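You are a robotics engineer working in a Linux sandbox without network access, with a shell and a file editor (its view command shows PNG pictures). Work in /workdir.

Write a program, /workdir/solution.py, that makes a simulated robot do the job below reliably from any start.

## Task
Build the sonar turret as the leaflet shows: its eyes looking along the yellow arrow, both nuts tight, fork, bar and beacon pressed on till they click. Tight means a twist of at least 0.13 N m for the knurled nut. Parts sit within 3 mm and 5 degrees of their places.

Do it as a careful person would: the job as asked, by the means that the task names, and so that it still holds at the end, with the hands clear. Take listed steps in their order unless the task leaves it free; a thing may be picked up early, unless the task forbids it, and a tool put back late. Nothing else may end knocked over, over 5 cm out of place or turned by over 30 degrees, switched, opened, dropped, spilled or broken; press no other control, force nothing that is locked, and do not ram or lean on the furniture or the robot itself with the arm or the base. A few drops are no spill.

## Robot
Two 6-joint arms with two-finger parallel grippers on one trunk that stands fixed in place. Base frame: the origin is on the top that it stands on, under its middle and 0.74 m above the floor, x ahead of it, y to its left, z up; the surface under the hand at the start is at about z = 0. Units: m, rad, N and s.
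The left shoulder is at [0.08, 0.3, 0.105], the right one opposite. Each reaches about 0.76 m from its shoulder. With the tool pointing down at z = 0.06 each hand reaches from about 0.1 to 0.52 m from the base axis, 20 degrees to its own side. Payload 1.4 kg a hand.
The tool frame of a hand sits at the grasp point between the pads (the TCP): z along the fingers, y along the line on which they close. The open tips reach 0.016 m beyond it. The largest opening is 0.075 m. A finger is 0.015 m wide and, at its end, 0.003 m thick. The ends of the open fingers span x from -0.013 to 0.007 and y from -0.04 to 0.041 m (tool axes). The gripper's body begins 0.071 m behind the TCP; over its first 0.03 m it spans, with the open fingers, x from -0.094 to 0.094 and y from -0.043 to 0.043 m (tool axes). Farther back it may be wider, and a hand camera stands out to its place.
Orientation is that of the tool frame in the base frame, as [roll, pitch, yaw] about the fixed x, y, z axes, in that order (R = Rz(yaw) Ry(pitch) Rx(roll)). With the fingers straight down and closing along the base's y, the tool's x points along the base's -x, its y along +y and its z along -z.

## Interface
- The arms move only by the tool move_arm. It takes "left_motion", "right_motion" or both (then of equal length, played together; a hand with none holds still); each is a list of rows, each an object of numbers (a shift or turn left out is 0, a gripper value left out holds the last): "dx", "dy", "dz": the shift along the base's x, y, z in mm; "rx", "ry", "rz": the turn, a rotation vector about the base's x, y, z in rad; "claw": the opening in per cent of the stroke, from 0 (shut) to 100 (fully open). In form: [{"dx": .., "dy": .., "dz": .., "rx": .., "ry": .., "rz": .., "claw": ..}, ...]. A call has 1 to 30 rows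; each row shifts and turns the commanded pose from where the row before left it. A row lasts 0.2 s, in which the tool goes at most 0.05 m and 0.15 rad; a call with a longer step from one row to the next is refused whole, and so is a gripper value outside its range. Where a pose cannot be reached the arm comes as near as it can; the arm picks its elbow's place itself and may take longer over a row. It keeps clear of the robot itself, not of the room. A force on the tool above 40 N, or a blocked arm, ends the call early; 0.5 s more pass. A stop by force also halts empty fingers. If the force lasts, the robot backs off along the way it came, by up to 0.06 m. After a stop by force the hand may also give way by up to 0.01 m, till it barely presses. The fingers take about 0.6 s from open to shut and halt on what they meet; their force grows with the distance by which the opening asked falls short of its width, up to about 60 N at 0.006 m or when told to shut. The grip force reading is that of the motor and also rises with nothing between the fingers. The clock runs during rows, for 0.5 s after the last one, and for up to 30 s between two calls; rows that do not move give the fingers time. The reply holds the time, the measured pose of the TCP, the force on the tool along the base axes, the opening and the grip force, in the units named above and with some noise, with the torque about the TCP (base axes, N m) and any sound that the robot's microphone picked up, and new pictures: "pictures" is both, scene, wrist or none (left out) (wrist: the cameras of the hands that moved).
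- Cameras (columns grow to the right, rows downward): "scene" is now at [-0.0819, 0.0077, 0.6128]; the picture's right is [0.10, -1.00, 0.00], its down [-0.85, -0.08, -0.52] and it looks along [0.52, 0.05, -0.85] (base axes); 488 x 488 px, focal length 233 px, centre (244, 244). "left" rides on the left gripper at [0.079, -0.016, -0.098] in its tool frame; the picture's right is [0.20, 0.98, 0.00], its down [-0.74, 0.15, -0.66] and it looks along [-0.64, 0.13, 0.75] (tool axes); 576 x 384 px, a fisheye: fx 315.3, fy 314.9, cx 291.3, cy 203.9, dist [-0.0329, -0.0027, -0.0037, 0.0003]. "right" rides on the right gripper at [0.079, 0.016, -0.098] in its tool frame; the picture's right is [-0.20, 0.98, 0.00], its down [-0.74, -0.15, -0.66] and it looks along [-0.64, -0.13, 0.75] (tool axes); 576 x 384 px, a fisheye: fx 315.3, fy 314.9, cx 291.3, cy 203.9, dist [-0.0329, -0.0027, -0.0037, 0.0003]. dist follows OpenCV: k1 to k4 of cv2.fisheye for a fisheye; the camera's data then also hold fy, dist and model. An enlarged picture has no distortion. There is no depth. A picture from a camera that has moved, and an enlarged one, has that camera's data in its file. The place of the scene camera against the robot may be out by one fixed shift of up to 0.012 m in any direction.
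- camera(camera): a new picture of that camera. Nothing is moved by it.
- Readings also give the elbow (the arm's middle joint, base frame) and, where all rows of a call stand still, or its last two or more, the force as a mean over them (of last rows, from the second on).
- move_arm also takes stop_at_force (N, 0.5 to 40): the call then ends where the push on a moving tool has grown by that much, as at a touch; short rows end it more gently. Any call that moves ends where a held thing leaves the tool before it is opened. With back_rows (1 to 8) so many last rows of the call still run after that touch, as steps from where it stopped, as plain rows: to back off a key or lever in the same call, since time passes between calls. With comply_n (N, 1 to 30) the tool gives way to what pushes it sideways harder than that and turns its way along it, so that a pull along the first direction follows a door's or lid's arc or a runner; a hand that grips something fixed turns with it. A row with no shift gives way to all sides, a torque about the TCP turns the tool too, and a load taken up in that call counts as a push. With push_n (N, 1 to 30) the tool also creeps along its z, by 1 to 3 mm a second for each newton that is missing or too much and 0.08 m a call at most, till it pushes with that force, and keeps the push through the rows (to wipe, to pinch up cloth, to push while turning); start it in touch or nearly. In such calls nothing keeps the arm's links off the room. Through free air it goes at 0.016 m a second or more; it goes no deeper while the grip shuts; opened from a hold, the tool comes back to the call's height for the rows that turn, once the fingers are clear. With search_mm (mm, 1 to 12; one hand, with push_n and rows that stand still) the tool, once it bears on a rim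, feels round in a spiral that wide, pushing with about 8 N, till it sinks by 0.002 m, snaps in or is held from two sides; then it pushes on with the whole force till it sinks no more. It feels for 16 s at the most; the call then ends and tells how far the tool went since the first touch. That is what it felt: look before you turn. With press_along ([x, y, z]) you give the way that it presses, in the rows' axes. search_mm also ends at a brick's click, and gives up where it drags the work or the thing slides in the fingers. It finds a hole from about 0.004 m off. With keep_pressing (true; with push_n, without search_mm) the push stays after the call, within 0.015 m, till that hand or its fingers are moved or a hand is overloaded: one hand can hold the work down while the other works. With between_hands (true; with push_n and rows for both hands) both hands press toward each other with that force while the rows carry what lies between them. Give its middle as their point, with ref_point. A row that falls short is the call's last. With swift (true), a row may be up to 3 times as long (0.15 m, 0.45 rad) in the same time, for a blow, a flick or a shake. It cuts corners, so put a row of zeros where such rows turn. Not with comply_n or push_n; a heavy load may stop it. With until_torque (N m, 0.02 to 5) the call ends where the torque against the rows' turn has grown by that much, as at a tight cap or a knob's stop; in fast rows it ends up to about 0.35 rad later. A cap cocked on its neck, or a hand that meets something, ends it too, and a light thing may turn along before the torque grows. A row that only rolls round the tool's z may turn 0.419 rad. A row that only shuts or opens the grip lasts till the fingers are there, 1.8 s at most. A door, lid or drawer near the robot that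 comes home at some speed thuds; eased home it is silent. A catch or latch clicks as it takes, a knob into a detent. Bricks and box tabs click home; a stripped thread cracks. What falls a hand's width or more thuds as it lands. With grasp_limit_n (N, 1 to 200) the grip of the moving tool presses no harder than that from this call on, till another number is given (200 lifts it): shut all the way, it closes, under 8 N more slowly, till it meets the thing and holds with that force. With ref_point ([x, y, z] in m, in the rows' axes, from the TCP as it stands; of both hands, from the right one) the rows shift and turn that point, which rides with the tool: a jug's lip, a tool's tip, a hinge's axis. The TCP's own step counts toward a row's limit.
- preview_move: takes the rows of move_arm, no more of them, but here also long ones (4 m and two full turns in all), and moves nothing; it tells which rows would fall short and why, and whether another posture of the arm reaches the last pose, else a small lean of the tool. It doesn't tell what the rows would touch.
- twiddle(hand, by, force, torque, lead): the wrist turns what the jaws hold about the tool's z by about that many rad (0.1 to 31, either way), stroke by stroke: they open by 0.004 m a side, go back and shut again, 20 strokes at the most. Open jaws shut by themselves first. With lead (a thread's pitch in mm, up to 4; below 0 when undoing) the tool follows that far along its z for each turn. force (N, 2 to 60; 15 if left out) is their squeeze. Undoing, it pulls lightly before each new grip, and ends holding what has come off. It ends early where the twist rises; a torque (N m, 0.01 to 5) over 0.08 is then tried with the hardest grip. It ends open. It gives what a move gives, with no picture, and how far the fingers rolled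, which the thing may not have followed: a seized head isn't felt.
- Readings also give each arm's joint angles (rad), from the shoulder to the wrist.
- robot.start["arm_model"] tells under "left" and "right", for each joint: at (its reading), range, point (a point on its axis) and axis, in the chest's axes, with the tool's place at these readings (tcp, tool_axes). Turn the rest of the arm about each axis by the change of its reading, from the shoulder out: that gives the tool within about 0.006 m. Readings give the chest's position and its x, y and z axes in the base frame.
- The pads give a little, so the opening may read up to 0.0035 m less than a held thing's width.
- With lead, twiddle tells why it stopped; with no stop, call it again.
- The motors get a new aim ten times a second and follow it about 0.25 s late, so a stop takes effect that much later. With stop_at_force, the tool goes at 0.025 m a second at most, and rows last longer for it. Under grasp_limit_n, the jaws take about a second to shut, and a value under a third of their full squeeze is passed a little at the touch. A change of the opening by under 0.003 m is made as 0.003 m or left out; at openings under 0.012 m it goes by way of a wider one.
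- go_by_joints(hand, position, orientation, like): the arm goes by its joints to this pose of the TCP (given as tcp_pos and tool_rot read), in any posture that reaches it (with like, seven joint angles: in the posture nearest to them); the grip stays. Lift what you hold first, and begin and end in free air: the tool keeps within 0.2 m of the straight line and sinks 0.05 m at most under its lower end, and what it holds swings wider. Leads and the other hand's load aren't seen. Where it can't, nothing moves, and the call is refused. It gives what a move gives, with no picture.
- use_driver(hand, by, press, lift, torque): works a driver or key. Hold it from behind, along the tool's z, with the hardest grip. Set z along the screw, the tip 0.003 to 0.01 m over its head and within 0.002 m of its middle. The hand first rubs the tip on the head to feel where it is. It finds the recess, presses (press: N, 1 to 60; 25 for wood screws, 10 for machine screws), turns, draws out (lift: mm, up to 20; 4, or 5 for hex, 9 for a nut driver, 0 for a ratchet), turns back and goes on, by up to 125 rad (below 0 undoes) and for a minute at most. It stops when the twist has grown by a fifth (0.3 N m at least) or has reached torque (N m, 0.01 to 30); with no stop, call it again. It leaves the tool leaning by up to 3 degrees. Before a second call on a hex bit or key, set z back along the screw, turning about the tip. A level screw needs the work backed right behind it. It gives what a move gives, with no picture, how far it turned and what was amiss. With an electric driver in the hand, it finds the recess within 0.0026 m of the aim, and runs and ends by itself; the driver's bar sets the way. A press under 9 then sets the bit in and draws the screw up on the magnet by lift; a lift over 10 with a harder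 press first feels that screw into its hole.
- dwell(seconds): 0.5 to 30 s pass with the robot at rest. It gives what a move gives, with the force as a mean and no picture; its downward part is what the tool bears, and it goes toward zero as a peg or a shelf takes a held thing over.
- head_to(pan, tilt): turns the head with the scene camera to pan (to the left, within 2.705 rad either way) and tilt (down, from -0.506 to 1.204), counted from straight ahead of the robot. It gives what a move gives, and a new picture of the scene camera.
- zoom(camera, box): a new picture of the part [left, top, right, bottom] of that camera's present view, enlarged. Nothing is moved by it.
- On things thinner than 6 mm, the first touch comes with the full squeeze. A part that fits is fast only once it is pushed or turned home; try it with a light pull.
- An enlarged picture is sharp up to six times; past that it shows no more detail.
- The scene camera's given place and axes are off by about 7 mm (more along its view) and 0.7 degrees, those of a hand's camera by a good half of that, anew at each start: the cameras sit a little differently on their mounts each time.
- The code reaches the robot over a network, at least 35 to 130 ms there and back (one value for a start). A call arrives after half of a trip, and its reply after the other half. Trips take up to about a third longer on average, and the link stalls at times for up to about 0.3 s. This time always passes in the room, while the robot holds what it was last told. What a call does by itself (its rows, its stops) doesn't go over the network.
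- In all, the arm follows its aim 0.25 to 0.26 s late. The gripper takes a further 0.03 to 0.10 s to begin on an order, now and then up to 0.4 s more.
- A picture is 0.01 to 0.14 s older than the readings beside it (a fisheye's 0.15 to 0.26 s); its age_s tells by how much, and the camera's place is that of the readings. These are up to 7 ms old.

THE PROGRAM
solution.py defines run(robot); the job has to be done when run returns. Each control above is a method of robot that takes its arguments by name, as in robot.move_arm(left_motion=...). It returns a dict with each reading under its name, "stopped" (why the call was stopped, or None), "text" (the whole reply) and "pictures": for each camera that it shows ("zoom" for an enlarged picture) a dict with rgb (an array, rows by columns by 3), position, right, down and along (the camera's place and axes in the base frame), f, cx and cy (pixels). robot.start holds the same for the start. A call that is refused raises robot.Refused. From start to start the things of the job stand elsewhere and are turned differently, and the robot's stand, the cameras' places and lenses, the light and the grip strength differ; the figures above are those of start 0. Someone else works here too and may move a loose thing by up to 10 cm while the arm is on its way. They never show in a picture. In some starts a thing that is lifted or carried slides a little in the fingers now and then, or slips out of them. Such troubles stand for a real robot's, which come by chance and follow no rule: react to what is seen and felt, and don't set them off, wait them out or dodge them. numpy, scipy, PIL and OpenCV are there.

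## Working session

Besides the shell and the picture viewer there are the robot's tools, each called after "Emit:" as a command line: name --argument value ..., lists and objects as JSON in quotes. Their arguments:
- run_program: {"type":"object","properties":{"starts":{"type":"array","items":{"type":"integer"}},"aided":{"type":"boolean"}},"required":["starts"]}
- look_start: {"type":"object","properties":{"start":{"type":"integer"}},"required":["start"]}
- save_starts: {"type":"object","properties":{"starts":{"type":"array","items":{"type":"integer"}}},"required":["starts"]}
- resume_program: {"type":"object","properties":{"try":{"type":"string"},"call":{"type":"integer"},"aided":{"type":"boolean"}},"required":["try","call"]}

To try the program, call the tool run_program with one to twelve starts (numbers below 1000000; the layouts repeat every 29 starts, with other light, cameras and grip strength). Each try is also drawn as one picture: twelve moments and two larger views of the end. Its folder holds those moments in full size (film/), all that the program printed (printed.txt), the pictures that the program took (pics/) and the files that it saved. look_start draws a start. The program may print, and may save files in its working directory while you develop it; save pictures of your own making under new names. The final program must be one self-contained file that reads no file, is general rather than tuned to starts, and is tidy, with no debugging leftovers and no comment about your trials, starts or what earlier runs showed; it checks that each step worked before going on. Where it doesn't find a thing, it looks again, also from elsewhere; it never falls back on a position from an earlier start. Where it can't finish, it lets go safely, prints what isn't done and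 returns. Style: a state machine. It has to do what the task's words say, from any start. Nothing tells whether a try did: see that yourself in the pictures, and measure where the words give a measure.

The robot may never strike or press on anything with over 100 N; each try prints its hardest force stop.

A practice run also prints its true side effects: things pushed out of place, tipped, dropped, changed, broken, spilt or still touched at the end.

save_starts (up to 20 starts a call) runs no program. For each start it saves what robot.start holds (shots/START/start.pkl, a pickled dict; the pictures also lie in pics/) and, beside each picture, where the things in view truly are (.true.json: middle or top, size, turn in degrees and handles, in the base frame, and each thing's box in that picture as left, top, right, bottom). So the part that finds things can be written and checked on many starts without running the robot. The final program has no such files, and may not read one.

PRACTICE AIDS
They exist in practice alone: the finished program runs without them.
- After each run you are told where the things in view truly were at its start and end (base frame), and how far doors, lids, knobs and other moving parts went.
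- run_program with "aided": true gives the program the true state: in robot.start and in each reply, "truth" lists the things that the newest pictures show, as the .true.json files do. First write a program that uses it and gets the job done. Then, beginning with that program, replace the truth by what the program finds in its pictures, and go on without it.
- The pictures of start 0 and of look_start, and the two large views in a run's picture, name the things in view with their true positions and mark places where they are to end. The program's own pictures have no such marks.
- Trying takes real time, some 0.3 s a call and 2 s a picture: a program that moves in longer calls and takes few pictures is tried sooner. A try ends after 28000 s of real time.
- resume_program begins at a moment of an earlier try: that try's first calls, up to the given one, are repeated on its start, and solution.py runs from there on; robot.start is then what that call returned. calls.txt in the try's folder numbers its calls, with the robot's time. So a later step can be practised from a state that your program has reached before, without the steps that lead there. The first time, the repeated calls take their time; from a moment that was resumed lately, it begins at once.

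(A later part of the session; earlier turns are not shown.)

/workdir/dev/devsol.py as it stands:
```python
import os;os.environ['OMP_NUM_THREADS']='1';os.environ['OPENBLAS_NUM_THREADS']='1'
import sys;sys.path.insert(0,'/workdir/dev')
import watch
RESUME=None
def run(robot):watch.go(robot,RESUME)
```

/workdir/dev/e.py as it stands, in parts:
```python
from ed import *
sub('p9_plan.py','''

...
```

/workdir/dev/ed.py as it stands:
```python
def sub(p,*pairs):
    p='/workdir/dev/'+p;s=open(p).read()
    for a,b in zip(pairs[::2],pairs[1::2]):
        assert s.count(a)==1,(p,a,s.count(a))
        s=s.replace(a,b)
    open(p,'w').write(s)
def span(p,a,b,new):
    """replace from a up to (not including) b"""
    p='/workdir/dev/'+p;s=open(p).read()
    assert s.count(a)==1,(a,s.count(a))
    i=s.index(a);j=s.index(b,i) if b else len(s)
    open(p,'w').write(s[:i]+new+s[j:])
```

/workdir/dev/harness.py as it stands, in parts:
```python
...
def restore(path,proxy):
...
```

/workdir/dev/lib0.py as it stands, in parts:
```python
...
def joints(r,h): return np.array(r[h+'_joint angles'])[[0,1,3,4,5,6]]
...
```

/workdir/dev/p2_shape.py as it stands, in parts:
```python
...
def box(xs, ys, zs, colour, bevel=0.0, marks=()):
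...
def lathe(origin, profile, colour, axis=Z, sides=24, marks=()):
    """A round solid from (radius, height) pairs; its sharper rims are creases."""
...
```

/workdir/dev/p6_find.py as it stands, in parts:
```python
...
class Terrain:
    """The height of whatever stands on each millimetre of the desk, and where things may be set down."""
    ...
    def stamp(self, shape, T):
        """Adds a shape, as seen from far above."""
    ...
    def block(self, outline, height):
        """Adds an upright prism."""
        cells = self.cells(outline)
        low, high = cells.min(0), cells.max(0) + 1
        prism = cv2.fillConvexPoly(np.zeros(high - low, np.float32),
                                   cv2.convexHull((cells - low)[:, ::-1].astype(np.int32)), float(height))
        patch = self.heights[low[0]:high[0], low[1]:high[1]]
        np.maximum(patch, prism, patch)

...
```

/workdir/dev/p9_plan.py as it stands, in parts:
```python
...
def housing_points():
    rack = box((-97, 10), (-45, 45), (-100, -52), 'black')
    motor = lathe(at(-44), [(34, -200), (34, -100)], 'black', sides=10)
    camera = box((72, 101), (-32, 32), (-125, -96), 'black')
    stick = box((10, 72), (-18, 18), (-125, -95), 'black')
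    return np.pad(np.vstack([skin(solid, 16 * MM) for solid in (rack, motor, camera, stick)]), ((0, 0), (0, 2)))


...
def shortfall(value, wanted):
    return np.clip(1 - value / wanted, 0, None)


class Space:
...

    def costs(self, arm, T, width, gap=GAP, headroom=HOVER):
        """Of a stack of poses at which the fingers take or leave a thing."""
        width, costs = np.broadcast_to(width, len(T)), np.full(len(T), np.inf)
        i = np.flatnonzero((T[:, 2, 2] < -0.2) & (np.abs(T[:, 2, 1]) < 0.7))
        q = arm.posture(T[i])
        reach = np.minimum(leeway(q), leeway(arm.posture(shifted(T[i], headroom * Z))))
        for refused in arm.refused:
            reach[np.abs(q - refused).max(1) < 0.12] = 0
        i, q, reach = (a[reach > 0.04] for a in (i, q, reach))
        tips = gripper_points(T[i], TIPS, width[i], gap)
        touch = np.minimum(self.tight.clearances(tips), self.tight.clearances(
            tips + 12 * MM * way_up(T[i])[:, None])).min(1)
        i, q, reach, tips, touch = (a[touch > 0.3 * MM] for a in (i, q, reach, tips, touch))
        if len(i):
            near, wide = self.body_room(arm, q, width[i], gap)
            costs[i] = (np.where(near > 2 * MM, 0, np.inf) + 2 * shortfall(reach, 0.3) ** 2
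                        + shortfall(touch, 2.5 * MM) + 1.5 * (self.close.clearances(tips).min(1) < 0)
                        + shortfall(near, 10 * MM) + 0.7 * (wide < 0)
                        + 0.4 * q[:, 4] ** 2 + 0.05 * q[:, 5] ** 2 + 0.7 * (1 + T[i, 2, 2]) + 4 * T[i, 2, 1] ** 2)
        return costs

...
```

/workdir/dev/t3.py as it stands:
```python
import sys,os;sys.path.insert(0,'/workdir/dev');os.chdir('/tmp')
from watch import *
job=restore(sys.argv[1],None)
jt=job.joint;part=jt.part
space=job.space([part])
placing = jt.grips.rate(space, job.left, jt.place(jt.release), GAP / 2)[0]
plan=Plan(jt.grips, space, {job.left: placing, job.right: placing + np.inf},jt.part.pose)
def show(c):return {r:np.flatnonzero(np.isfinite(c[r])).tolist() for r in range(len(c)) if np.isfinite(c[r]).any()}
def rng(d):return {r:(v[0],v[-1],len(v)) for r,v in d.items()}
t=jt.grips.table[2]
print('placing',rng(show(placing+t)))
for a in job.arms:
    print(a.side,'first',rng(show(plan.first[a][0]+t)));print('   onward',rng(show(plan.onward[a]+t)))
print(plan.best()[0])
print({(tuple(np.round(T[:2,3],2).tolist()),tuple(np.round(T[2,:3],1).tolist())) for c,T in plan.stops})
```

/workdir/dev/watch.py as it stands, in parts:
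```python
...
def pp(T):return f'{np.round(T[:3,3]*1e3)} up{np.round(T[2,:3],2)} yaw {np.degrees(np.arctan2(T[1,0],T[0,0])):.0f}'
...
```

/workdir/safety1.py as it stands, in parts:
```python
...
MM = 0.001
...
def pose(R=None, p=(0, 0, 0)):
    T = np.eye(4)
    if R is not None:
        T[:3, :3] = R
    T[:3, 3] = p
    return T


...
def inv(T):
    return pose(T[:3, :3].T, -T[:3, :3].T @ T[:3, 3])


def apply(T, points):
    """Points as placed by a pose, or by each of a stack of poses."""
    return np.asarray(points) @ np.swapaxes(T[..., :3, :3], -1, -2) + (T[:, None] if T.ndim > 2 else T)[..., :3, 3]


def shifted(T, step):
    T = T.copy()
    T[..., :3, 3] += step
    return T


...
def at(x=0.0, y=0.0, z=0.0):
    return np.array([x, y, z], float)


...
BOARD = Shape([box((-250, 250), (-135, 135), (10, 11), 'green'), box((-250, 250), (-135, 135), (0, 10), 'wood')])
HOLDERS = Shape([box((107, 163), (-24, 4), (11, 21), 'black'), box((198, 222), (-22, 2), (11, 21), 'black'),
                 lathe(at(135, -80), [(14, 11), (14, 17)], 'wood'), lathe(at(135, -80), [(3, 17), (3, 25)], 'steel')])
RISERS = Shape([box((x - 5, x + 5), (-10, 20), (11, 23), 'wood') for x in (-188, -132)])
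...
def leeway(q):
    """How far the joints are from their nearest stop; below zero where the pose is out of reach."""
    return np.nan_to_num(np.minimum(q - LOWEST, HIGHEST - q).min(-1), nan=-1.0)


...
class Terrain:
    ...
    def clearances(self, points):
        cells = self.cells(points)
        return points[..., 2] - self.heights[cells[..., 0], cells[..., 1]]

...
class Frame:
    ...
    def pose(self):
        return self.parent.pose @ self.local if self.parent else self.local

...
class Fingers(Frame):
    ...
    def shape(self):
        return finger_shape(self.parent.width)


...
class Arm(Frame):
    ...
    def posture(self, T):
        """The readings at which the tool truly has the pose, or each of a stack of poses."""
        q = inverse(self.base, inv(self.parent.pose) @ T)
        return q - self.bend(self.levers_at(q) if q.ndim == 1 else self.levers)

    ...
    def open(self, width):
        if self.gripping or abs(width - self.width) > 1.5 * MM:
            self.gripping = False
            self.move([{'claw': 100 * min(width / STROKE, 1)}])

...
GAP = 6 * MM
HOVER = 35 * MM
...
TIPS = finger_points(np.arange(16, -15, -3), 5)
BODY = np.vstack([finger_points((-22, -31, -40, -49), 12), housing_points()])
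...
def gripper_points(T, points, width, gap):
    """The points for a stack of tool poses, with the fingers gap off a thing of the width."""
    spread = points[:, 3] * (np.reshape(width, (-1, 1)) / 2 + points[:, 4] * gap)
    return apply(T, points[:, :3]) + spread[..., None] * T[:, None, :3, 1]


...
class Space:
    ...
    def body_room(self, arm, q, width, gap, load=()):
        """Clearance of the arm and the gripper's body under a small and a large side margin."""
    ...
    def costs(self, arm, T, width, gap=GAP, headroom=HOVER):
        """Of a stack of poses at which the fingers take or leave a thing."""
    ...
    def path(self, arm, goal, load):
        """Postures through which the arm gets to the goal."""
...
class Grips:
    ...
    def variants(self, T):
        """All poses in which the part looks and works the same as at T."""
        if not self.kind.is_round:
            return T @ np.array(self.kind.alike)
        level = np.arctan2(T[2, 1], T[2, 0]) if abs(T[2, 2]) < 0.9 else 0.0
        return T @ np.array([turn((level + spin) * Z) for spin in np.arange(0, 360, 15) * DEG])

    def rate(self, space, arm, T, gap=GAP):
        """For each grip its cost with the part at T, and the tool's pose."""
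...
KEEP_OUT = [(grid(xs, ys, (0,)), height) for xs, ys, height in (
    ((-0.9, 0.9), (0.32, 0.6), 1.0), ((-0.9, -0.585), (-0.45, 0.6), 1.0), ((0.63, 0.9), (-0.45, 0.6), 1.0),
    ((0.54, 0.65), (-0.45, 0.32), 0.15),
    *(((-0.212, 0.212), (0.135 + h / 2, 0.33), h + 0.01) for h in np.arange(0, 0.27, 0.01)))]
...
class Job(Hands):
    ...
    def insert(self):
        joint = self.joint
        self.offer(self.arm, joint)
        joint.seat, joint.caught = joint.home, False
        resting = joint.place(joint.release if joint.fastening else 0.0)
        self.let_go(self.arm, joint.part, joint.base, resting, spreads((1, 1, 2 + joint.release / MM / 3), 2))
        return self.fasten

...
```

```bash
cd /workdir; cp dev/devsol.py solution.py; grep -h 'find nut' runs/052_start14/log.txt | head -5; sed -i 's/^jt=job.joint;part=jt.part/jt=job.joints[int(sys.argv[2])] if len(sys.argv)>2 else job.joint;part=jt.part/' dev/t2.py dev/t3.py; sed -i 's/^job=restore(sys.argv\[1\],None)/job=restore(sys.argv[1],None)\nfor j in job.joints:j.caught=False/' dev/t2.py dev/t3.py;  OMP_NUM_THREADS=1 python dev/t2.py '/workdir/runs/052_start14/ck_120*' 3 | cut -c1-170 | head -30
```

```text
[11]   find nut [318.  20.  11.] up[0.11 0.01 0.99] yaw 0
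[11]   find nut [656. 148.   0.] up[ 0.06 -0.03  1.  ] yaw -1
[42]   find nut [318.  20.  11.] up[0.11 0.01 0.99] yaw 0
[42]   find nut [656. 148.   0.] up[ 0.06 -0.03  1.  ] yaw -1
[213]   find nut NOT FOUND
[656. 148.   0.] up[ 0.06 -0.03  1.  ] yaw -1 stand [-22.   6.   0.] up[0. 0. 1.] yaw 0
placing [(0, [0, 1, 2, 3, 4, 5, 6, 7, 8, 39, 40, 41, 42, 43, 44, 45, 46, 47]), (1, [0, 1, 2, 3, 4, 5, 6, 7, 8, 39, 40, 41, 42, 43, 44, 45, 46, 47]), (2, [0, 1, 2, 3, 4, 5
left 4896 reach 344 touch 276
   [ 0  0 38] z [ 0.98 -0.03 -0.2 ] q [-0.31  0.88  0.12 -0.72  0.25 -0.08] lee 0.82 reach 0.82 near -87 own 258
   [ 0  2 43] z [ 0.65 -0.04 -0.76] q [-0.27  1.12 -0.91  0.72  0.11 -0.2 ] lee 0.63 reach 0.36 near -938 own 230
   [ 0  4 43] z [ 0.65 -0.04 -0.76] q [-0.27  1.11 -0.89  0.71  0.11 -0.2 ] lee 0.64 reach 0.39 near -937 own 231
   [ 0  6 43] z [ 0.65 -0.04 -0.76] q [-0.27  1.1  -0.88  0.71  0.11 -0.2 ] lee 0.66 reach 0.42 near -923 own 231
   [ 1  0 38] z [ 0.95  0.22 -0.21] q [-0.39  0.92  0.   -0.6   0.58 -0.19] lee 0.94 reach 0.94 near -125 own 257
   [ 1  4 39] z [ 0.92  0.21 -0.34] q [-0.38  0.88 -0.07 -0.33  0.54 -0.27] lee 1.00 reach 1.00 near -110 own 265
   [ 1  6 39] z [ 0.92  0.21 -0.34] q [-0.38  0.87 -0.06 -0.33  0.54 -0.27] lee 1.00 reach 1.00 near -110 own 265
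   [ 1  8 40] z [ 0.87  0.19 -0.46] q [-0.36  0.87 -0.19 -0.06  0.48 -0.33] lee 1.05 reach 1.05 near -103 own 268
   [ 2  4 39] z [ 0.83  0.43 -0.35] q [-0.43  0.98 -0.31 -0.05  0.81 -0.48] lee 0.73 reach 0.73 near -908 own 258
   [ 2  6 40] z [ 0.79  0.4  -0.47] q [-0.41  0.99 -0.46  0.24  0.72 -0.58] lee 0.81 reach 0.81 near -928 own 256
   [ 2  8 42] z [ 0.66  0.32 -0.68] q [-0.36  1.2  -1.04  0.85  0.53 -0.69] lee 0.49 reach -1.00 near -933 own 231
   [ 3  8 39] z [ 0.69  0.63 -0.36] q [-0.47  1.21 -0.84  0.55  1.03 -0.84] lee 0.51 reach 0.51 near -980 own 233
   [ 8  3 39] z [ 0.47 -0.82 -0.33] q [-0.04  1.03 -0.4   0.02 -0.96  0.53] lee 0.58 reach 0.58 near -110 own 252
   [ 8  5 41] z [ 0.42 -0.71 -0.56] q [-0.09  1.12 -0.8   0.61 -0.77  0.72] lee 0.73 reach 0.59 near -65 own 239
   [ 8  9 40] z [ 0.44 -0.77 -0.45] q [-0.05  1.04 -0.55  0.32 -0.88  0.65] lee 0.66 reach 0.66 near -85 own 248
   [ 9  3 42] z [ 0.53 -0.53 -0.66] q [-0.15  1.06 -0.73  0.56 -0.5   0.49] lee 0.81 reach 0.68 near -877 own 250
   [ 9  7 40] z [ 0.63 -0.64 -0.45] q [-0.1   0.9  -0.25 -0.02 -0.64  0.38] lee 0.90 reach 0.90 near -43 own 263
   [ 9  9 42] z [ 0.53 -0.53 -0.66] q [-0.14  1.04 -0.7   0.56 -0.5   0.49] lee 0.84 reach 0.71 near -3 own 250
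   [10  3 43] z [ 0.56 -0.34 -0.75] q [-0.2   1.14 -0.95  0.75 -0.25  0.27] lee 0.59 reach -1.00 near -908 own 219
   [10  7 39] z [ 0.81 -0.49 -0.32] q [-0.15  0.84  0.04 -0.46 -0.4   0.15] lee 1.07 reach 1.07 near -61 own 265
   [10  9 40] z [ 0.77 -0.46 -0.44] q [-0.16  0.83 -0.08 -0.19 -0.37  0.19] lee 1.17 reach 1.17 near -42 own 270
   [11  3 40] z [ 0.86 -0.26 -0.44] q [-0.23  0.83 -0.06 -0.24 -0.08  0.02] lee 1.23 reach 1.23 near -45 own 273
   [11  5 41] z [ 0.79 -0.24 -0.56] q [-0.23  0.85 -0.22  0.03 -0.08  0.03] lee 1.21 reach 1.21 near -36 own 273
   [11  7 42] z [ 0.72 -0.22 -0.66] q [-0.23  0.92 -0.45  0.32 -0.08  0.03] lee 1.08 reach 0.99 near -883 own 267
   [11  9 43] z [ 0.63 -0.19 -0.75] q [-0.23  1.07 -0.81  0.66 -0.07  0.04] lee 0.73 reach 0.54 near -903 own 229
   [12  3 42] z [ 0.75 -0.04 -0.67] q [-0.28  0.96 -0.51  0.36  0.14 -0.19] lee 1.02 reach 0.93 near -905 own 265
   [12  5 42] z [ 0.75 -0.04 -0.67] q [-0.28  0.95 -0.5   0.36  0.14 -0.19] lee 1.03 reach 0.94 near -904 own 265
```

View /workdir/runs/056_start14/film.png

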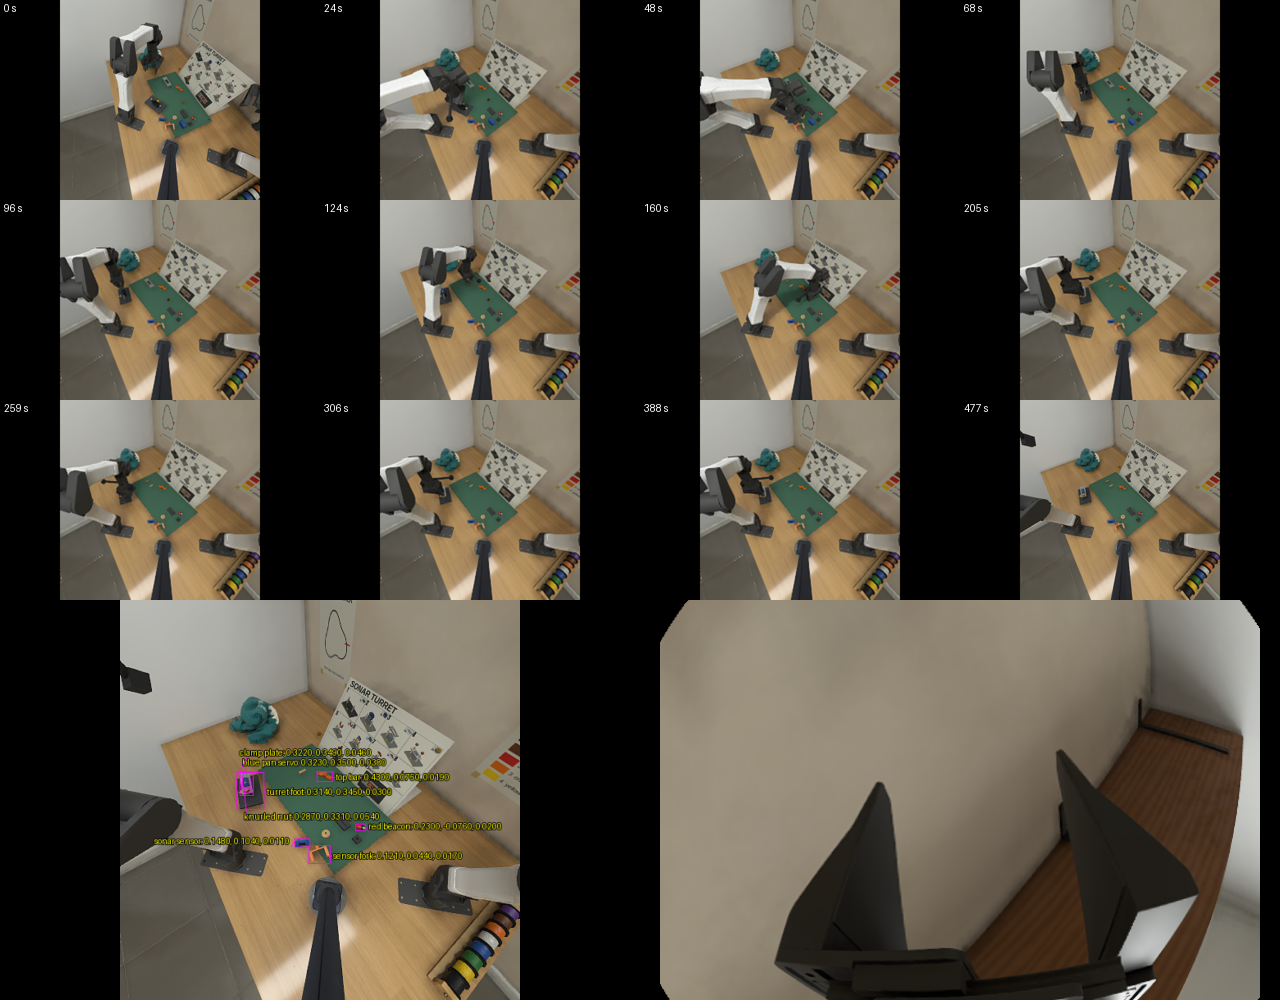

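```bash
cd /workdir; cat > dev/t5.py <<'E'
import sys,os;sys.path.insert(0,'/workdir/dev');os.chdir('/tmp')
from watch import *
job=restore('/workdir/runs/052_start14/ck_120*',None)
jt=job.joints[3];part=jt.part
B=inv(job.board);print('board',pp(job.board),'nut',apply(B,part.middle),'left base',apply(B@job.stand.pose,job.left.base))
space=job.space([part]);arm=job.left
for dx in (0,):
    poses,widths,c0=jt.grips.table
    T=(jt.grips.variants(part.pose)[:,None,None]@poses)
    ok=np.broadcast_to(np.isfinite(c0),T.shape[:3]);W=np.broadcast_to(widths,T.shape[:3])[ok];idx=np.argwhere(ok);T=T[ok]
    q=arm.posture(T);m=(leeway(q)>0.04)&(T[:,2,2]<-.6);T,W,idx,q=T[m],W[m],idx[m],q[m]
    c=space.costs(arm,T,W)
    print('finite',np.isfinite(c).sum(),c.min())
    P=gripper_points(T,BODY,W,GAP);cl=space.near.clearances(P)
    for k in np.argsort(-cl.min(1))[:4].tolist()+list(range(0,len(T),12)):
        i=cl[k].argmin();print(idx[k],'z',T[k,:3,2],f'{cl[k,i]*1e3:.0f}',BODY[i,:3]*1e3,apply(B,P[k,i]),f'reach up {leeway(arm.posture(shifted(T[k],HOVER*Z))):.2f}')
E
OMP_NUM_THREADS=1 python dev/t5.py | cut -c1-150; cp runs/052_start14/survey011.jpg pics/s.jpg
```

```text
board [331.  81.  -0.] up[-0. -0.  1.] yaw -134 nut [-0.27  0.19  0.01] left base [ 0.04 -0.37  0.11]
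finite 0 inf
[10  9 42] z [ 0.64 -0.39 -0.66] -3 [101. -32. -96.] [-0.21  0.05  0.01] reach up 0.93
[22  8 42] z [ 0.64 -0.39 -0.66] -3 [101. -32. -96.] [-0.21  0.05  0.01] reach up 0.93
[21  8 42] z [ 0.53 -0.53 -0.66] -3 [101. -32. -96.] [-0.25  0.03  0.01] reach up 0.71
[ 9  9 42] z [ 0.53 -0.53 -0.66] -3 [101. -32. -96.] [-0.25  0.03  0.01] reach up 0.71
[ 0  0 42] z [ 0.75 -0.04 -0.67] -907 [-67.08 -19.95 -40.  ] [-0.25  0.22  0.09] reach up 0.91
[ 1  4 42] z [ 0.73  0.15 -0.67] -923 [-48.9  -15.61 -31.  ] [-0.26  0.21  0.08] reach up 0.76
[ 9  3 42] z [ 0.53 -0.53 -0.66] -877 [-97.  26. -49.] [-0.31  0.21  0.12] reach up 0.67
[10  9 42] z [ 0.64 -0.39 -0.66] -3 [101. -32. -96.] [-0.21  0.05  0.01] reach up 0.93
[12  1 42] z [ 0.75 -0.04 -0.67] -907 [-67.08 -19.95 -40.  ] [-0.25  0.22  0.09] reach up 0.91
[13  5 42] z [ 0.73  0.15 -0.67] -923 [-48.9  -15.61 -31.  ] [-0.26  0.21  0.08] reach up 0.76
[21  2 42] z [ 0.53 -0.53 -0.66] -877 [-97.  26. -49.] [-0.31  0.21  0.12] reach up 0.67
[22  8 42] z [ 0.64 -0.39 -0.66] -3 [101. -32. -96.] [-0.21  0.05  0.01] reach up 0.93
```

View /workdir/pics/s.jpg

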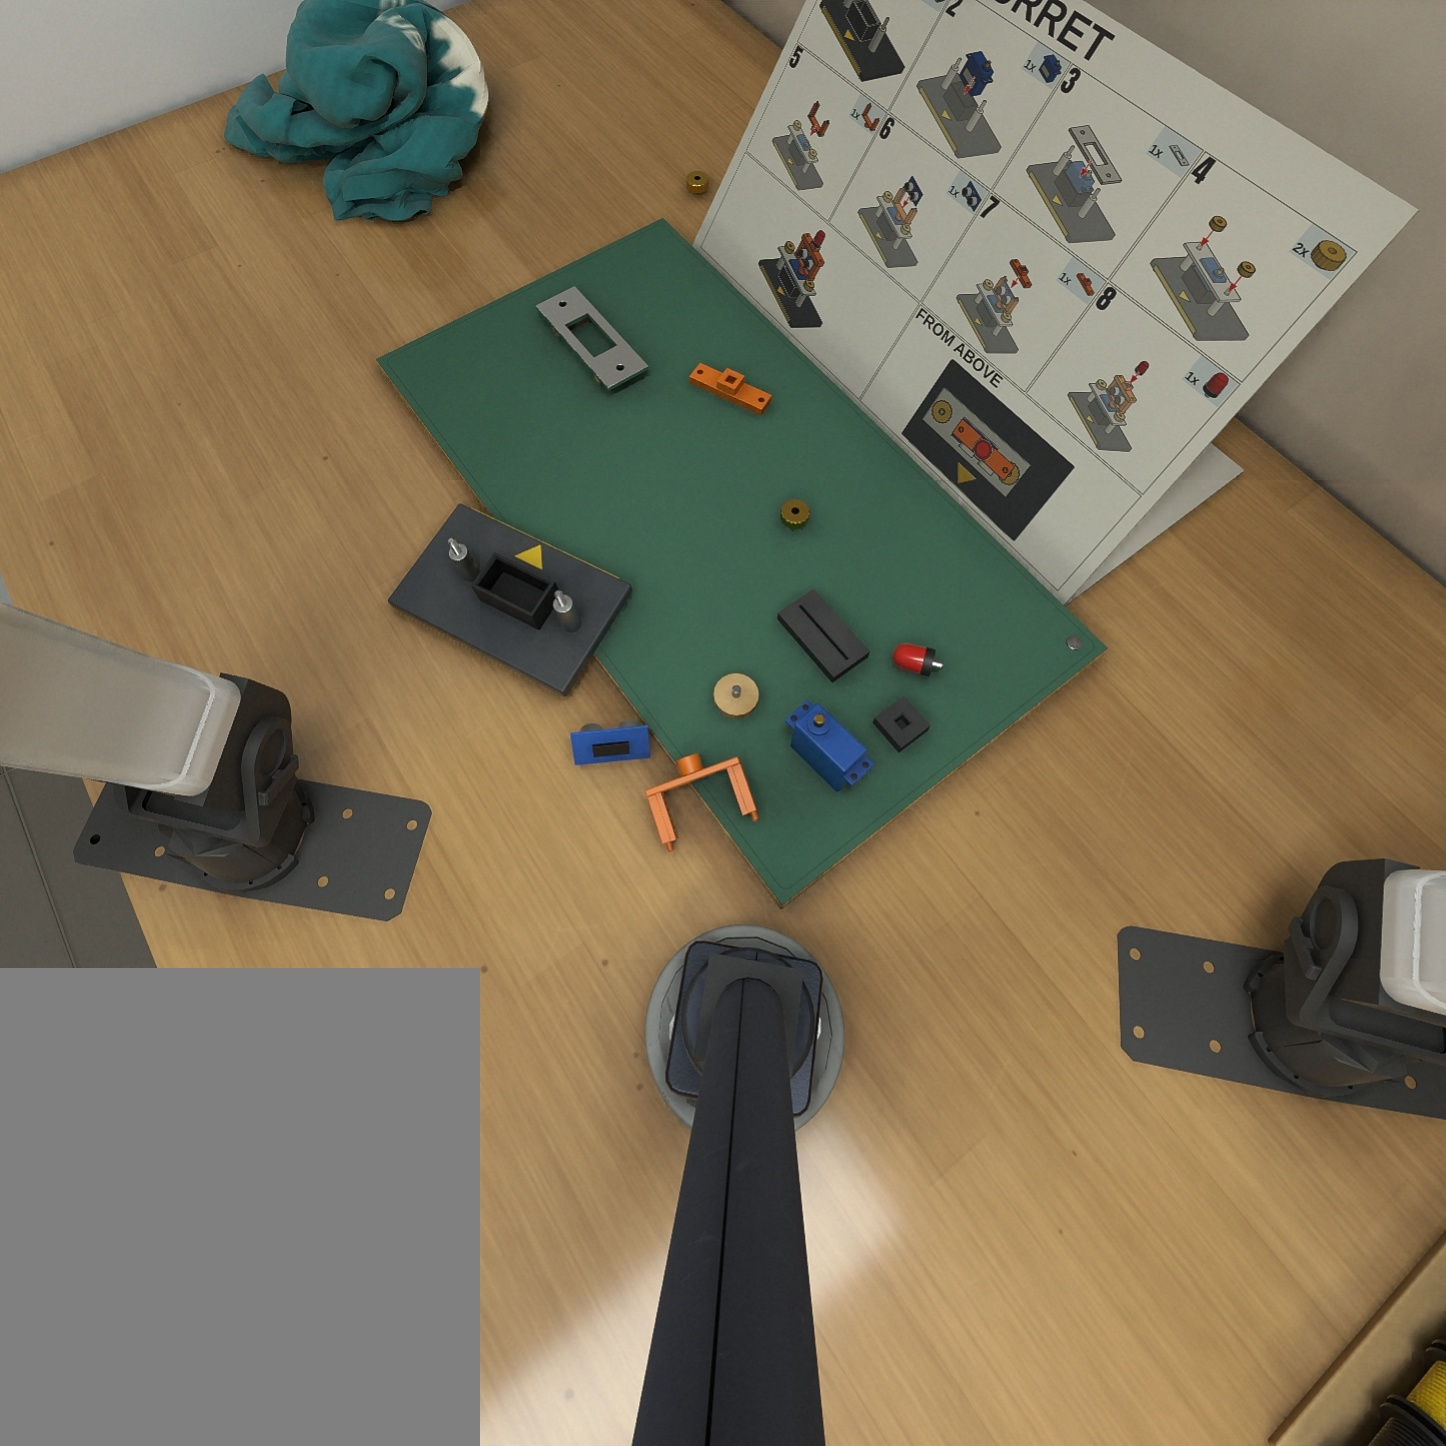

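```bash
cd /workdir/dev; python - <<'E'
from ed import *
sub('p6_find.py',"""        prism = cv2.fillConvexPoly(np.zeros(high - low, np.float32),
                                   cv2.convexHull((cells - low)[:, ::-1].astype(np.int32)), float(height))
""","""        corners = ((outline[:, :2] - self.CORNER) / MM - low)[:, ::-1].astype(np.int32)
        prism = cv2.fillConvexPoly(np.zeros(high - low, np.float32), cv2.convexHull(corners), float(height))
""")
sub('t5.py',"jt=job.joints[3];","""job.ground=Terrain(usable=job.ground.usable)
for shape in (BOARD, HOLDERS, RISERS):job.ground.stamp(shape, job.board)
for outline, height in KEEP_OUT:job.ground.block(apply(job.board, outline), height)
jt=job.joints[3];""")
open('t5.py','a').write('''
for y in (0.15,0.19,0.22,0.25):
  out=[]
  for x in (-0.23,-0.25,-0.27,-0.3,-0.33,-0.36):
    T=pose(np.eye(3),apply(job.board,at(x,y,0)));out.append((jt.grips.rate(space,arm,T)[0]+c0).min())
  print(y,np.array(out))
''')
E
cd ..; OMP_NUM_THREADS=1 python dev/t5.py | cut -c1-150 | grep -v '^\['
```

```text
board [331.  81.  -0.] up[-0. -0.  1.] yaw -134 nut [-0.27  0.19  0.01] left base [ 0.04 -0.37  0.11]
finite 2 1.6317459817350513
0.15 [ inf 2.22 1.45 0.75 1.43 2.13]
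0.19 [ inf  inf 2.22 1.54  inf  inf]
0.22 [inf inf inf inf inf inf]
0.25 [inf inf inf inf inf inf]
```

```bash
cd /workdir/dev; sed -n 1,60p p2_shape.py | grep -n -A12 'def lathe'; grep -n -A14 'def lathe' p*.py | head -30; python - <<'E'
from ed import *
sub('p9_plan.py',"""box((72, 101), (-32, 32), (-125, -96), 'black')""","""lathe(at(87, 0, -110), [(16.5, -32), (16.5, 32)], 'black', Y, sides=12)""")
E
cd ..; OMP_NUM_THREADS=1 python dev/t5.py | cut -c1-150 | grep -v '^\['
```

```text
40:def lathe(origin, profile, colour, axis=Z, sides=24, marks=()):
41-    """A round solid from (radius, height) pairs; its sharper rims are creases."""
42-    ring = circle(axis, sides)
43-    rims = [origin + r * ring + h * np.asarray(axis) for r, h in profile]
44-    outline = np.array([(0, profile[0][1])] + list(profile) + [(0, profile[-1][1])], float)
45-    slopes = unit(np.diff(outline, axis=0))
46-    edges = []
47-    for rim, before, after in zip(rims, slopes, slopes[1:]):
48-        if before @ after < 0.75:
49-            for a, b, out in zip(rim, np.roll(rim, -1, 0), unit(ring + np.roll(ring, -1, 0))):
50-                edges.append((a, b, *(s[1] * out - s[0] * np.asarray(axis) for s in (before, after))))
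51-    return Solid(np.vstack(rims), colour, edges + list(marks))
52-
p2_shape.py:40:def lathe(origin, profile, colour, axis=Z, sides=24, marks=()):
p2_shape.py-41-    """A round solid from (radius, height) pairs; its sharper rims are creases."""
p2_shape.py-42-    ring = circle(axis, sides)
p2_shape.py-43-    rims = [origin + r * ring + h * np.asarray(axis) for r, h in profile]
p2_shape.py-44-    outline = np.array([(0, profile[0][1])] + list(profile) + [(0, profile[-1][1])], float)
p2_shape.py-45-    slopes = unit(np.diff(outline, axis=0))
p2_shape.py-46-    edges = []
p2_shape.py-47-    for rim, before, after in zip(rims, slopes, slopes[1:]):
p2_shape.py-48-        if before @ after < 0.75:
p2_shape.py-49-            for a, b, out in zip(rim, np.roll(rim, -1, 0), unit(ring + np.roll(ring, -1, 0))):
p2_shape.py-50-                edges.append((a, b, *(s[1] * out - s[0] * np.asarray(axis) for s in (before, after))))
p2_shape.py-51-    return Solid(np.vstack(rims), colour, edges + list(marks))
p2_shape.py-52-
p2_shape.py-53-
p2_shape.py-54-def outline_mark(points, normal):
board [331.  81.  -0.] up[-0. -0.  1.] yaw -134 nut [-0.27  0.19  0.01] left base [ 0.04 -0.37  0.11]
finite 2 1.6317459817350513
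0.15 [ inf 1.84 1.15 0.75 1.04 1.74]
0.19 [ inf  inf 1.84 1.15  inf  inf]
0.22 [inf inf inf inf inf inf]
0.25 [inf inf inf inf inf inf]
```

```bash
cd /workdir; cat >> dev/t5.py <<'E'
print('-----')
for x,y in ((-0.27,0.19),(-0.285,0.205),(-0.33,0.19)):
    P0=pose(np.eye(3),apply(job.board,at(x,y,0)));print('##',x,y)
    T=(jt.grips.variants(P0)[:,None,None]@poses)
    ok=np.broadcast_to(np.isfinite(c0),T.shape[:3]);W=np.broadcast_to(widths,T.shape[:3])[ok];idx=np.argwhere(ok);T=T[ok]
    q=arm.posture(T);m=(leeway(q)>0.04)&(T[:,2,2]<-.6)&(idx[:,0]<12)&(idx[:,1]>=6);T,W,idx,q=T[m],W[m],idx[m],q[m]
    P=gripper_points(T,BODY,W,GAP);cl=space.near.clearances(P)
    for k in range(len(T)):
        i=cl[k].argmin();print('#',idx[k],f'{cl[k,i]*1e3:.0f}',np.round(BODY[i,:3]*1e3),apply(B,P[k,i]),f'lee {leeway(q[k]):.2f} up {leeway(arm.posture(shifted(T[k],HOVER*Z))):.2f} tips {space.tight.clearances(gripper_points(T[k:k+1],TIPS,W[k],GAP)).min()*1e3:.1f} body {space.body_room(arm,q[k:k+1],W[k],GAP)[0][0]*1e3:.0f}')
E
OMP_NUM_THREADS=1 python dev/t5.py | cut -c1-150 | grep '^#'
```

```text
## -0.27 0.19
# [ 0  6 41] -78 [  6. -16. -31.] [-0.22  0.18  0.03] lee 1.16 up 1.08 tips 3.3 body -78
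# [ 0  6 42] -80 [-19. -45. -52.] [-0.21  0.2   0.07] lee 0.86 up 0.73 tips 3.8 body -80
# [ 0  8 41] -76 [  6. -16. -31.] [-0.22  0.18  0.03] lee 1.16 up 1.09 tips 4.5 body -76
# [ 0  8 42] -75 [  7. -20. -40.] [-0.21  0.18  0.05] lee 0.88 up 0.75 tips 5.2 body -75
# [ 1  6 41] -108 [ 10. -45. -52.] [-0.2   0.2   0.04] lee 0.99 up 0.90 tips 3.3 body -108
# [ 1  6 42] -106 [  7. -20. -40.] [-0.21  0.2   0.04] lee 0.64 up 0.39 tips 3.8 body -106
# [ 1  8 41] -106 [  6. -16. -31.] [-0.22  0.2   0.03] lee 1.00 up 0.91 tips 4.5 body -106
# [ 1  8 42] -105 [  7. -20. -40.] [-0.21  0.2   0.05] lee 0.65 up 0.42 tips 5.2 body -105
# [ 2  6 41] -148 [ 10. -45. -52.] [-0.2   0.22  0.04] lee 0.57 up -1.00 tips 3.3 body -148
# [ 2  8 41] -137 [ -2. -45. -52.] [-0.21  0.22  0.05] lee 0.58 up 0.26 tips 4.5 body -137
# [ 8  7 41] -60 [ 101.   32. -118.] [-0.35  0.04  0.01] lee 0.53 up -1.00 tips 3.3 body -60
# [ 8  9 41] -59 [ 101.   25. -118.] [-0.34  0.03  0.01] lee 0.54 up -1.00 tips 4.5 body -59
# [ 9  7 41] -10 [ 96. -32. -96.] [-0.24  0.04  0.  ] lee 0.98 up 0.89 tips 3.3 body -10
# [ 9  7 42] 9 [ 95. -32. -96.] [-0.24  0.04  0.02] lee 0.62 up 0.34 tips 3.8 body 9
# [ 9  9 41] -9 [ 96. -32. -96.] [-0.24  0.04  0.  ] lee 0.99 up 0.89 tips 4.5 body -9
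# [ 9  9 42] 11 [ 95. -32. -96.] [-0.24  0.04  0.02] lee 0.63 up 0.37 tips 5.2 body 11
# [10  7 41] -10 [ 96. -32. -96.] [-0.2   0.06  0.  ] lee 1.15 up 1.08 tips 3.3 body -10
# [10  7 42] -10 [-19. -45. -52.] [-0.22  0.17  0.07] lee 0.86 up 0.73 tips 3.8 body -10
# [10  9 41] -9 [ 96. -32. -96.] [-0.2   0.05  0.  ] lee 1.16 up 1.09 tips 4.5 body -9
# [10  9 42] -9 [-19. -45. -52.] [-0.22  0.17  0.07] lee 0.87 up 0.74 tips 5.2 body -9
# [11  7 41] -44 [ -4. -20. -40.] [-0.22  0.17  0.05] lee 1.18 up 1.14 tips 3.3 body -44
# [11  7 42] -50 [-33. -45. -52.] [-0.22  0.19  0.08] lee 0.92 up 0.81 tips 3.8 body -50
# [11  9 41] -41 [  7. -20. -40.] [-0.21  0.16  0.04] lee 1.19 up 1.15 tips 4.5 body -41
# [11  9 42] -49 [-33. -45. -52.] [-0.22  0.19  0.08] lee 0.94 up 0.82 tips 5.2 body -49
# [11  9 43] -55 [-19. -45. -52.] [-0.22  0.19  0.08] lee 0.29 up -1.00 tips 6.0 body -55
## -0.285 0.205
# [ 0  6 41] -98 [ -2. -45. -52.] [-0.22  0.2   0.05] lee 0.98 up 0.89 tips 3.3 body -98
# [ 0  6 42] -100 [ 10. -45. -52.] [-0.21  0.2   0.05] lee 0.56 up -1.00 tips 3.8 body -100
# [ 0  8 41] -97 [ -2. -45. -52.] [-0.22  0.2   0.05] lee 0.99 up 0.90 tips 4.5 body -97
# [ 0  8 42] -90 [ -2. -45. -52.] [-0.22  0.2   0.06] lee 0.58 up -1.00 tips 5.2 body -90
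# [ 1  6 41] -138 [ 10. -45. -52.] [-0.21  0.21  0.04] lee 0.77 up 0.63 tips 3.3 body -138
# [ 1  8 41] -136 [ 10. -45. -52.] [-0.21  0.21  0.04] lee 0.78 up 0.65 tips 4.5 body -136
# [ 9  7 41] -10 [ 96. -32. -96.] [-0.26  0.06  0.  ] lee 0.73 up 0.58 tips 3.3 body -10
# [ 9  9 41] -9 [ 96. -32. -96.] [-0.26  0.06  0.  ] lee 0.74 up 0.60 tips 4.5 body -9
# [10  7 41] -10 [ 96. -32. -96.] [-0.22  0.07  0.  ] lee 0.96 up 0.87 tips 3.3 body -10
# [10  7 42] 9 [ 95. -32. -96.] [-0.22  0.07  0.02] lee 0.53 up -1.00 tips 3.8 body 9
# [10  9 41] -9 [ 96. -32. -96.] [-0.22  0.07  0.  ] lee 0.98 up 0.88 tips 4.5 body -9
# [10  9 42] 11 [ 95. -32. -96.] [-0.22  0.07  0.02] lee 0.55 up -1.00 tips 5.2 body 11
# [11  7 41] -58 [ 10. -45. -52.] [-0.22  0.17  0.04] lee 1.03 up 0.95 tips 3.3 body -58
# [11  7 42] -50 [ 10. -45. -52.] [-0.22  0.18  0.05] lee 0.65 up 0.43 tips 3.8 body -50
# [11  9 41] -56 [ 10. -45. -52.] [-0.22  0.17  0.04] lee 1.05 up 0.96 tips 4.5 body -56
# [11  9 42] -49 [ 10. -45. -52.] [-0.22  0.18  0.05] lee 0.67 up 0.46 tips 5.2 body -49
## -0.33 0.19
# [ 0  6 41] -11 [ 101.   32. -102.] [-0.25  0.06  0.  ] lee 0.89 up 0.79 tips 3.3 body -11
# [ 0  8 41] -10 [ 101.   32. -102.] [-0.25  0.06  0.  ] lee 0.91 up 0.80 tips 4.5 body -10
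# [ 0  8 42] 11 [ 95. -32. -96.] [-0.21  0.11  0.02] lee 0.28 up -1.00 tips 5.2 body 11
# [ 1  6 41] -39 [ 95. -32. -96.] [-0.19  0.14  0.  ] lee 0.70 up 0.54 tips 3.3 body -39
# [ 1  8 41] -28 [ 96. -32. -96.] [-0.19  0.14  0.  ] lee 0.71 up 0.56 tips 4.5 body -28
# [ 9  9 41] -69 [ 101.   32. -102.] [-0.37  0.03  0.  ] lee 0.27 up -1.00 tips 4.5 body -69
# [10  7 41] 0 [ 101.   32. -102.] [-0.32  0.03  0.  ] lee 0.79 up 0.67 tips 3.3 body 0
# [10  9 41] 1 [ 101.   32. -102.] [-0.32  0.03  0.  ] lee 0.81 up 0.69 tips 4.5 body 1
# [11  7 41] -10 [ 96. -32. -96.] [-0.23  0.08  0.  ] lee 0.92 up 0.82 tips 3.3 body -10
# [11  7 42] 9 [ 95. -32. -96.] [-0.23  0.08  0.02] lee 0.35 up -1.00 tips 3.8 body 9
# [11  9 41] -9 [ 96. -32. -96.] [-0.23  0.08  0.  ] lee 0.93 up 0.83 tips 4.5 body -9
# [11  9 42] 11 [ 95. -32. -96.] [-0.23  0.08  0.02] lee 0.40 up -1.00 tips 5.2 body 11
```

```bash
cd /workdir/dev; python - <<'E'
from ed import *
sub('p9_plan.py',"""    def costs(self, arm, T, width, gap=GAP, headroom=HOVER):
        \"\"\"Of a stack of poses at which the fingers take or leave a thing.\"\"\"
""","""    def costs(self, arm, T, width, gap=GAP, headroom=HOVER):
        \"\"\"Of a stack of poses at which the fingers take or leave a thing. The arm should reach higher by
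        the headroom, and must by a little.\"\"\"
""",
"leeway(arm.posture(shifted(T[i], headroom * Z))))","leeway(arm.posture(shifted(T[i], 0.015 * Z))))",
"""            costs[i] = (np.where(near > 2 * MM, 0, np.inf) + 2 * shortfall(reach, 0.3) ** 2
""","""            reach = np.minimum(reach, leeway(arm.posture(shifted(T[i], headroom * Z)))).clip(0)
            costs[i] = (np.where(near > 2 * MM, 0, np.inf) + 2 * shortfall(reach, 0.3) ** 2 + 3 * (reach < 0.04)
""")
E
cd ..; OMP_NUM_THREADS=1 python dev/t5.py | cut -c1-150 | grep -v '^[[#]'
```

```text
board [331.  81.  -0.] up[-0. -0.  1.] yaw -134 nut [-0.27  0.19  0.01] left base [ 0.04 -0.37  0.11]
finite 2 1.6317459817350513
0.15 [ inf 1.84 1.15 0.75 1.04 1.74]
0.19 [ inf  inf 1.84 1.15  inf  inf]
0.22 [inf inf inf inf inf inf]
0.25 [inf inf inf inf inf inf]
-----
```

Emit:
run_program --starts '[14,17,18,19]'

```text
start 14: the program ran to its end; ended at 981 s after 608 calls; force stops 0; side effects: none; picture: runs/057_start14/film.png
truly, at the start (base frame, m): turret foot middle [0.231, 0.192, 0.036], turned 71.0 degrees; blue pan servo middle [0.159, -0.026, 0.034], turned 53.0 degrees; clamp plate middle [0.454, 0.186, 0.025], turned -134.0 degrees; sonar sensor middle [0.148, 0.104, 0.011], turned 106.0 degrees; knurled nut middle [0.326, 0.013, 0.017], turned -83.0 degrees; sensor fork middle [0.121, 0.044, 0.017], turned -64.0 degrees; top bar middle [0.43, 0.075, 0.019], turned -111.0 degrees; red beacon middle [0.23, -0.076, 0.02], turned 156.0 degrees; turret parts board middle [0.34, 0.075, 0.013], turned -134.0 degrees; leaflet middle [0.507, -0.086, 0.133], turned -134.0 degrees; teal club t-shirt middle [0.695, 0.439, 0.043], its own corners (two of the hem, then the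 upper outer ends) [[0.779, 0.532, 0.009], [0.692, 0.413, 0.002], [0.69, 0.582, 0.003], [0.797, 0.453, 0.001]], the middle of its top edge [0.583, 0.367, 0.011], 13% lying open
truly, at the end (base frame, m): turret foot middle [0.319, 0.345, 0.03], turned -148.0 degrees; blue pan servo middle [0.328, 0.35, 0.038], turned -148.0 degrees; clamp plate middle [0.327, 0.35, 0.046], turned -148.0 degrees; sonar sensor middle [0.317, 0.349, 0.082], turned -148.0 degrees; knurled nut middle [0.362, 0.371, 0.054], turned 38.0 degrees; knurled nut middle [0.294, 0.33, 0.054], turned -80.0 degrees; sensor fork middle [0.319, 0.345, 0.078], turned 32.0 degrees; top bar middle [0.319, 0.345, 0.105], turned 32.0 degrees; red beacon middle [0.319, 0.345, 0.122], turned -123.0 degrees
the first nut withstood 0.40 N m
the second nut withstood 0.39 N m
The turret is built.

start 17: the program ran to its end; ended at 908 s after 555 calls; force stops 0; side effects: none; picture: runs/057_start17/film.png
truly, at the start (base frame, m): turret foot middle [0.286, 0.062, 0.041], turned -124.0 degrees; blue pan servo middle [0.159, 0.131, 0.023], turned 139.0 degrees; clamp plate middle [0.459, 0.166, 0.025], turned -136.0 degrees; sonar sensor middle [0.136, -0.118, 0.011], turned 111.0 degrees; knurled nut middle [0.372, 0.168, 0.017], turned -45.0 degrees; knurled nut middle [0.358, -0.022, 0.017], turned -79.0 degrees; sensor fork middle [0.262, 0.243, 0.007], turned 109.0 degrees; top bar middle [0.313, -0.059, 0.019], turned -159.0 degrees; red beacon middle [0.146, 0.104, 0.009], turned -24.0 degrees; turret parts board middle [0.34, 0.058, 0.013], turned -136.0 degrees; leaflet middle [0.502, -0.108, 0.133], turned -136.0 degrees; teal club t-shirt middle [0.695, 0.439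, 0.043], its own corners (two of the hem, then the upper outer ends) [[0.779, 0.532, 0.009], [0.692, 0.413, 0.002], [0.69, 0.582, 0.003], [0.797, 0.453, 0.001]], the middle of its top edge [0.583, 0.367, 0.011], 13% lying open
truly, at the end (base frame, m): turret foot middle [0.286, 0.063, 0.041], turned -124.0 degrees; blue pan servo middle [0.292, 0.071, 0.049], turned -124.0 degrees; clamp plate middle [0.292, 0.072, 0.057], turned 56.0 degrees; sonar sensor middle [0.282, 0.066, 0.093], turned -124.0 degrees; knurled nut middle [0.314, 0.104, 0.065], turned -111.0 degrees; knurled nut middle [0.269, 0.038, 0.065], turned -136.0 degrees; sensor fork middle [0.286, 0.063, 0.089], turned 56.0 degrees; top bar middle [0.286, 0.063, 0.116], turned 56.0 degrees; red beacon middle [0.286, 0.063, 0.133], turned -9.0 degrees
the first nut withstood 0.36 N m
the second nut withstood 0.34 N m
The turret is built.

start 18: the program ran to its end; ended at 966 s after 590 calls; force stops 0; side effects: none; picture: runs/057_start18/film.png
truly, at the start (base frame, m): turret foot middle [0.2, 0.175, 0.038], turned 179.0 degrees; blue pan servo middle [0.356, 0.122, 0.034], turned -157.0 degrees; clamp plate middle [0.352, 0.4, 0.025], turned -95.0 degrees; sonar sensor middle [0.316, 0.318, 0.022], turned 176.0 degrees; knurled nut middle [0.423, 0.479, 0.017], turned -158.0 degrees; knurled nut middle [0.216, 0.438, 0.017], turned 103.0 degrees; sensor fork middle [0.393, 0.278, 0.018], turned 55.0 degrees; top bar middle [0.175, 0.052, 0.017], turned 174.0 degrees; red beacon middle [0.39, 0.001, 0.02], turned -86.0 degrees; turret parts board middle [0.333, 0.241, 0.013], turned -95.0 degrees; leaflet middle [0.564, 0.221, 0.133], turned -95.0 degrees
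truly, at the end (base frame, m): turret foot middle [0.275, 0.188, 0.041], turned -166.0 degrees; blue pan servo middle [0.285, 0.191, 0.049], turned -166.0 degrees; clamp plate middle [0.286, 0.191, 0.057], turned -166.0 degrees; sonar sensor middle [0.275, 0.193, 0.093], turned -166.0 degrees; knurled nut middle [0.246, 0.181, 0.065], turned 58.0 degrees; knurled nut middle [0.324, 0.201, 0.065], turned 51.0 degrees; sensor fork middle [0.275, 0.189, 0.089], turned 14.0 degrees; top bar middle [0.275, 0.189, 0.116], turned 14.0 degrees; red beacon middle [0.275, 0.189, 0.133], turned 138.0 degrees
the first nut withstood 0.32 N m
the second nut withstood 0.36 N m
The turret is built.

start 19: the program ran to its end; ended at 961 s after 557 calls; force stops 0; side effects: none; picture: runs/057_start19/film.png
truly, at the start (base frame, m): turret foot middle [0.292, 0.257, 0.041], turned -94.0 degrees; blue pan servo middle [0.45, 0.538, 0.025], turned -101.0 degrees; clamp plate middle [0.353, 0.413, 0.025], turned -94.0 degrees; sonar sensor middle [0.182, 0.094, 0.016], turned 140.0 degrees; knurled nut middle [0.393, 0.172, 0.017], turned -118.0 degrees; knurled nut middle [0.398, 0.402, 0.017], turned -105.0 degrees; sensor fork middle [0.176, 0.197, 0.012], turned 72.0 degrees; top bar middle [0.43, 0.067, 0.019], turned -84.0 degrees; red beacon middle [0.222, 0.298, 0.02], turned -93.0 degrees; turret parts board middle [0.337, 0.254, 0.013], turned -94.0 degrees; leaflet middle [0.568, 0.238, 0.133], turned -94.0 degrees
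truly, at the end (base frame, m): turret foot middle [0.319, 0.257, 0.041], turned 60.0 degrees; blue pan servo middle [0.314, 0.248, 0.049], turned 61.0 degrees; clamp plate middle [0.314, 0.248, 0.057], turned -120.0 degrees; sonar sensor middle [0.323, 0.254, 0.093], turned 62.0 degrees; knurled nut middle [0.295, 0.213, 0.065], turned -173.0 degrees; knurled nut middle [0.334, 0.283, 0.065], turned -177.0 degrees; sensor fork middle [0.319, 0.257, 0.089], turned 62.0 degrees; top bar middle [0.319, 0.257, 0.116], turned 62.0 degrees; red beacon middle [0.319, 0.257, 0.133], turned -160.0 degrees
the first nut withstood 0.29 N m
the second nut withstood 0.26 N m
The turret is built.
```

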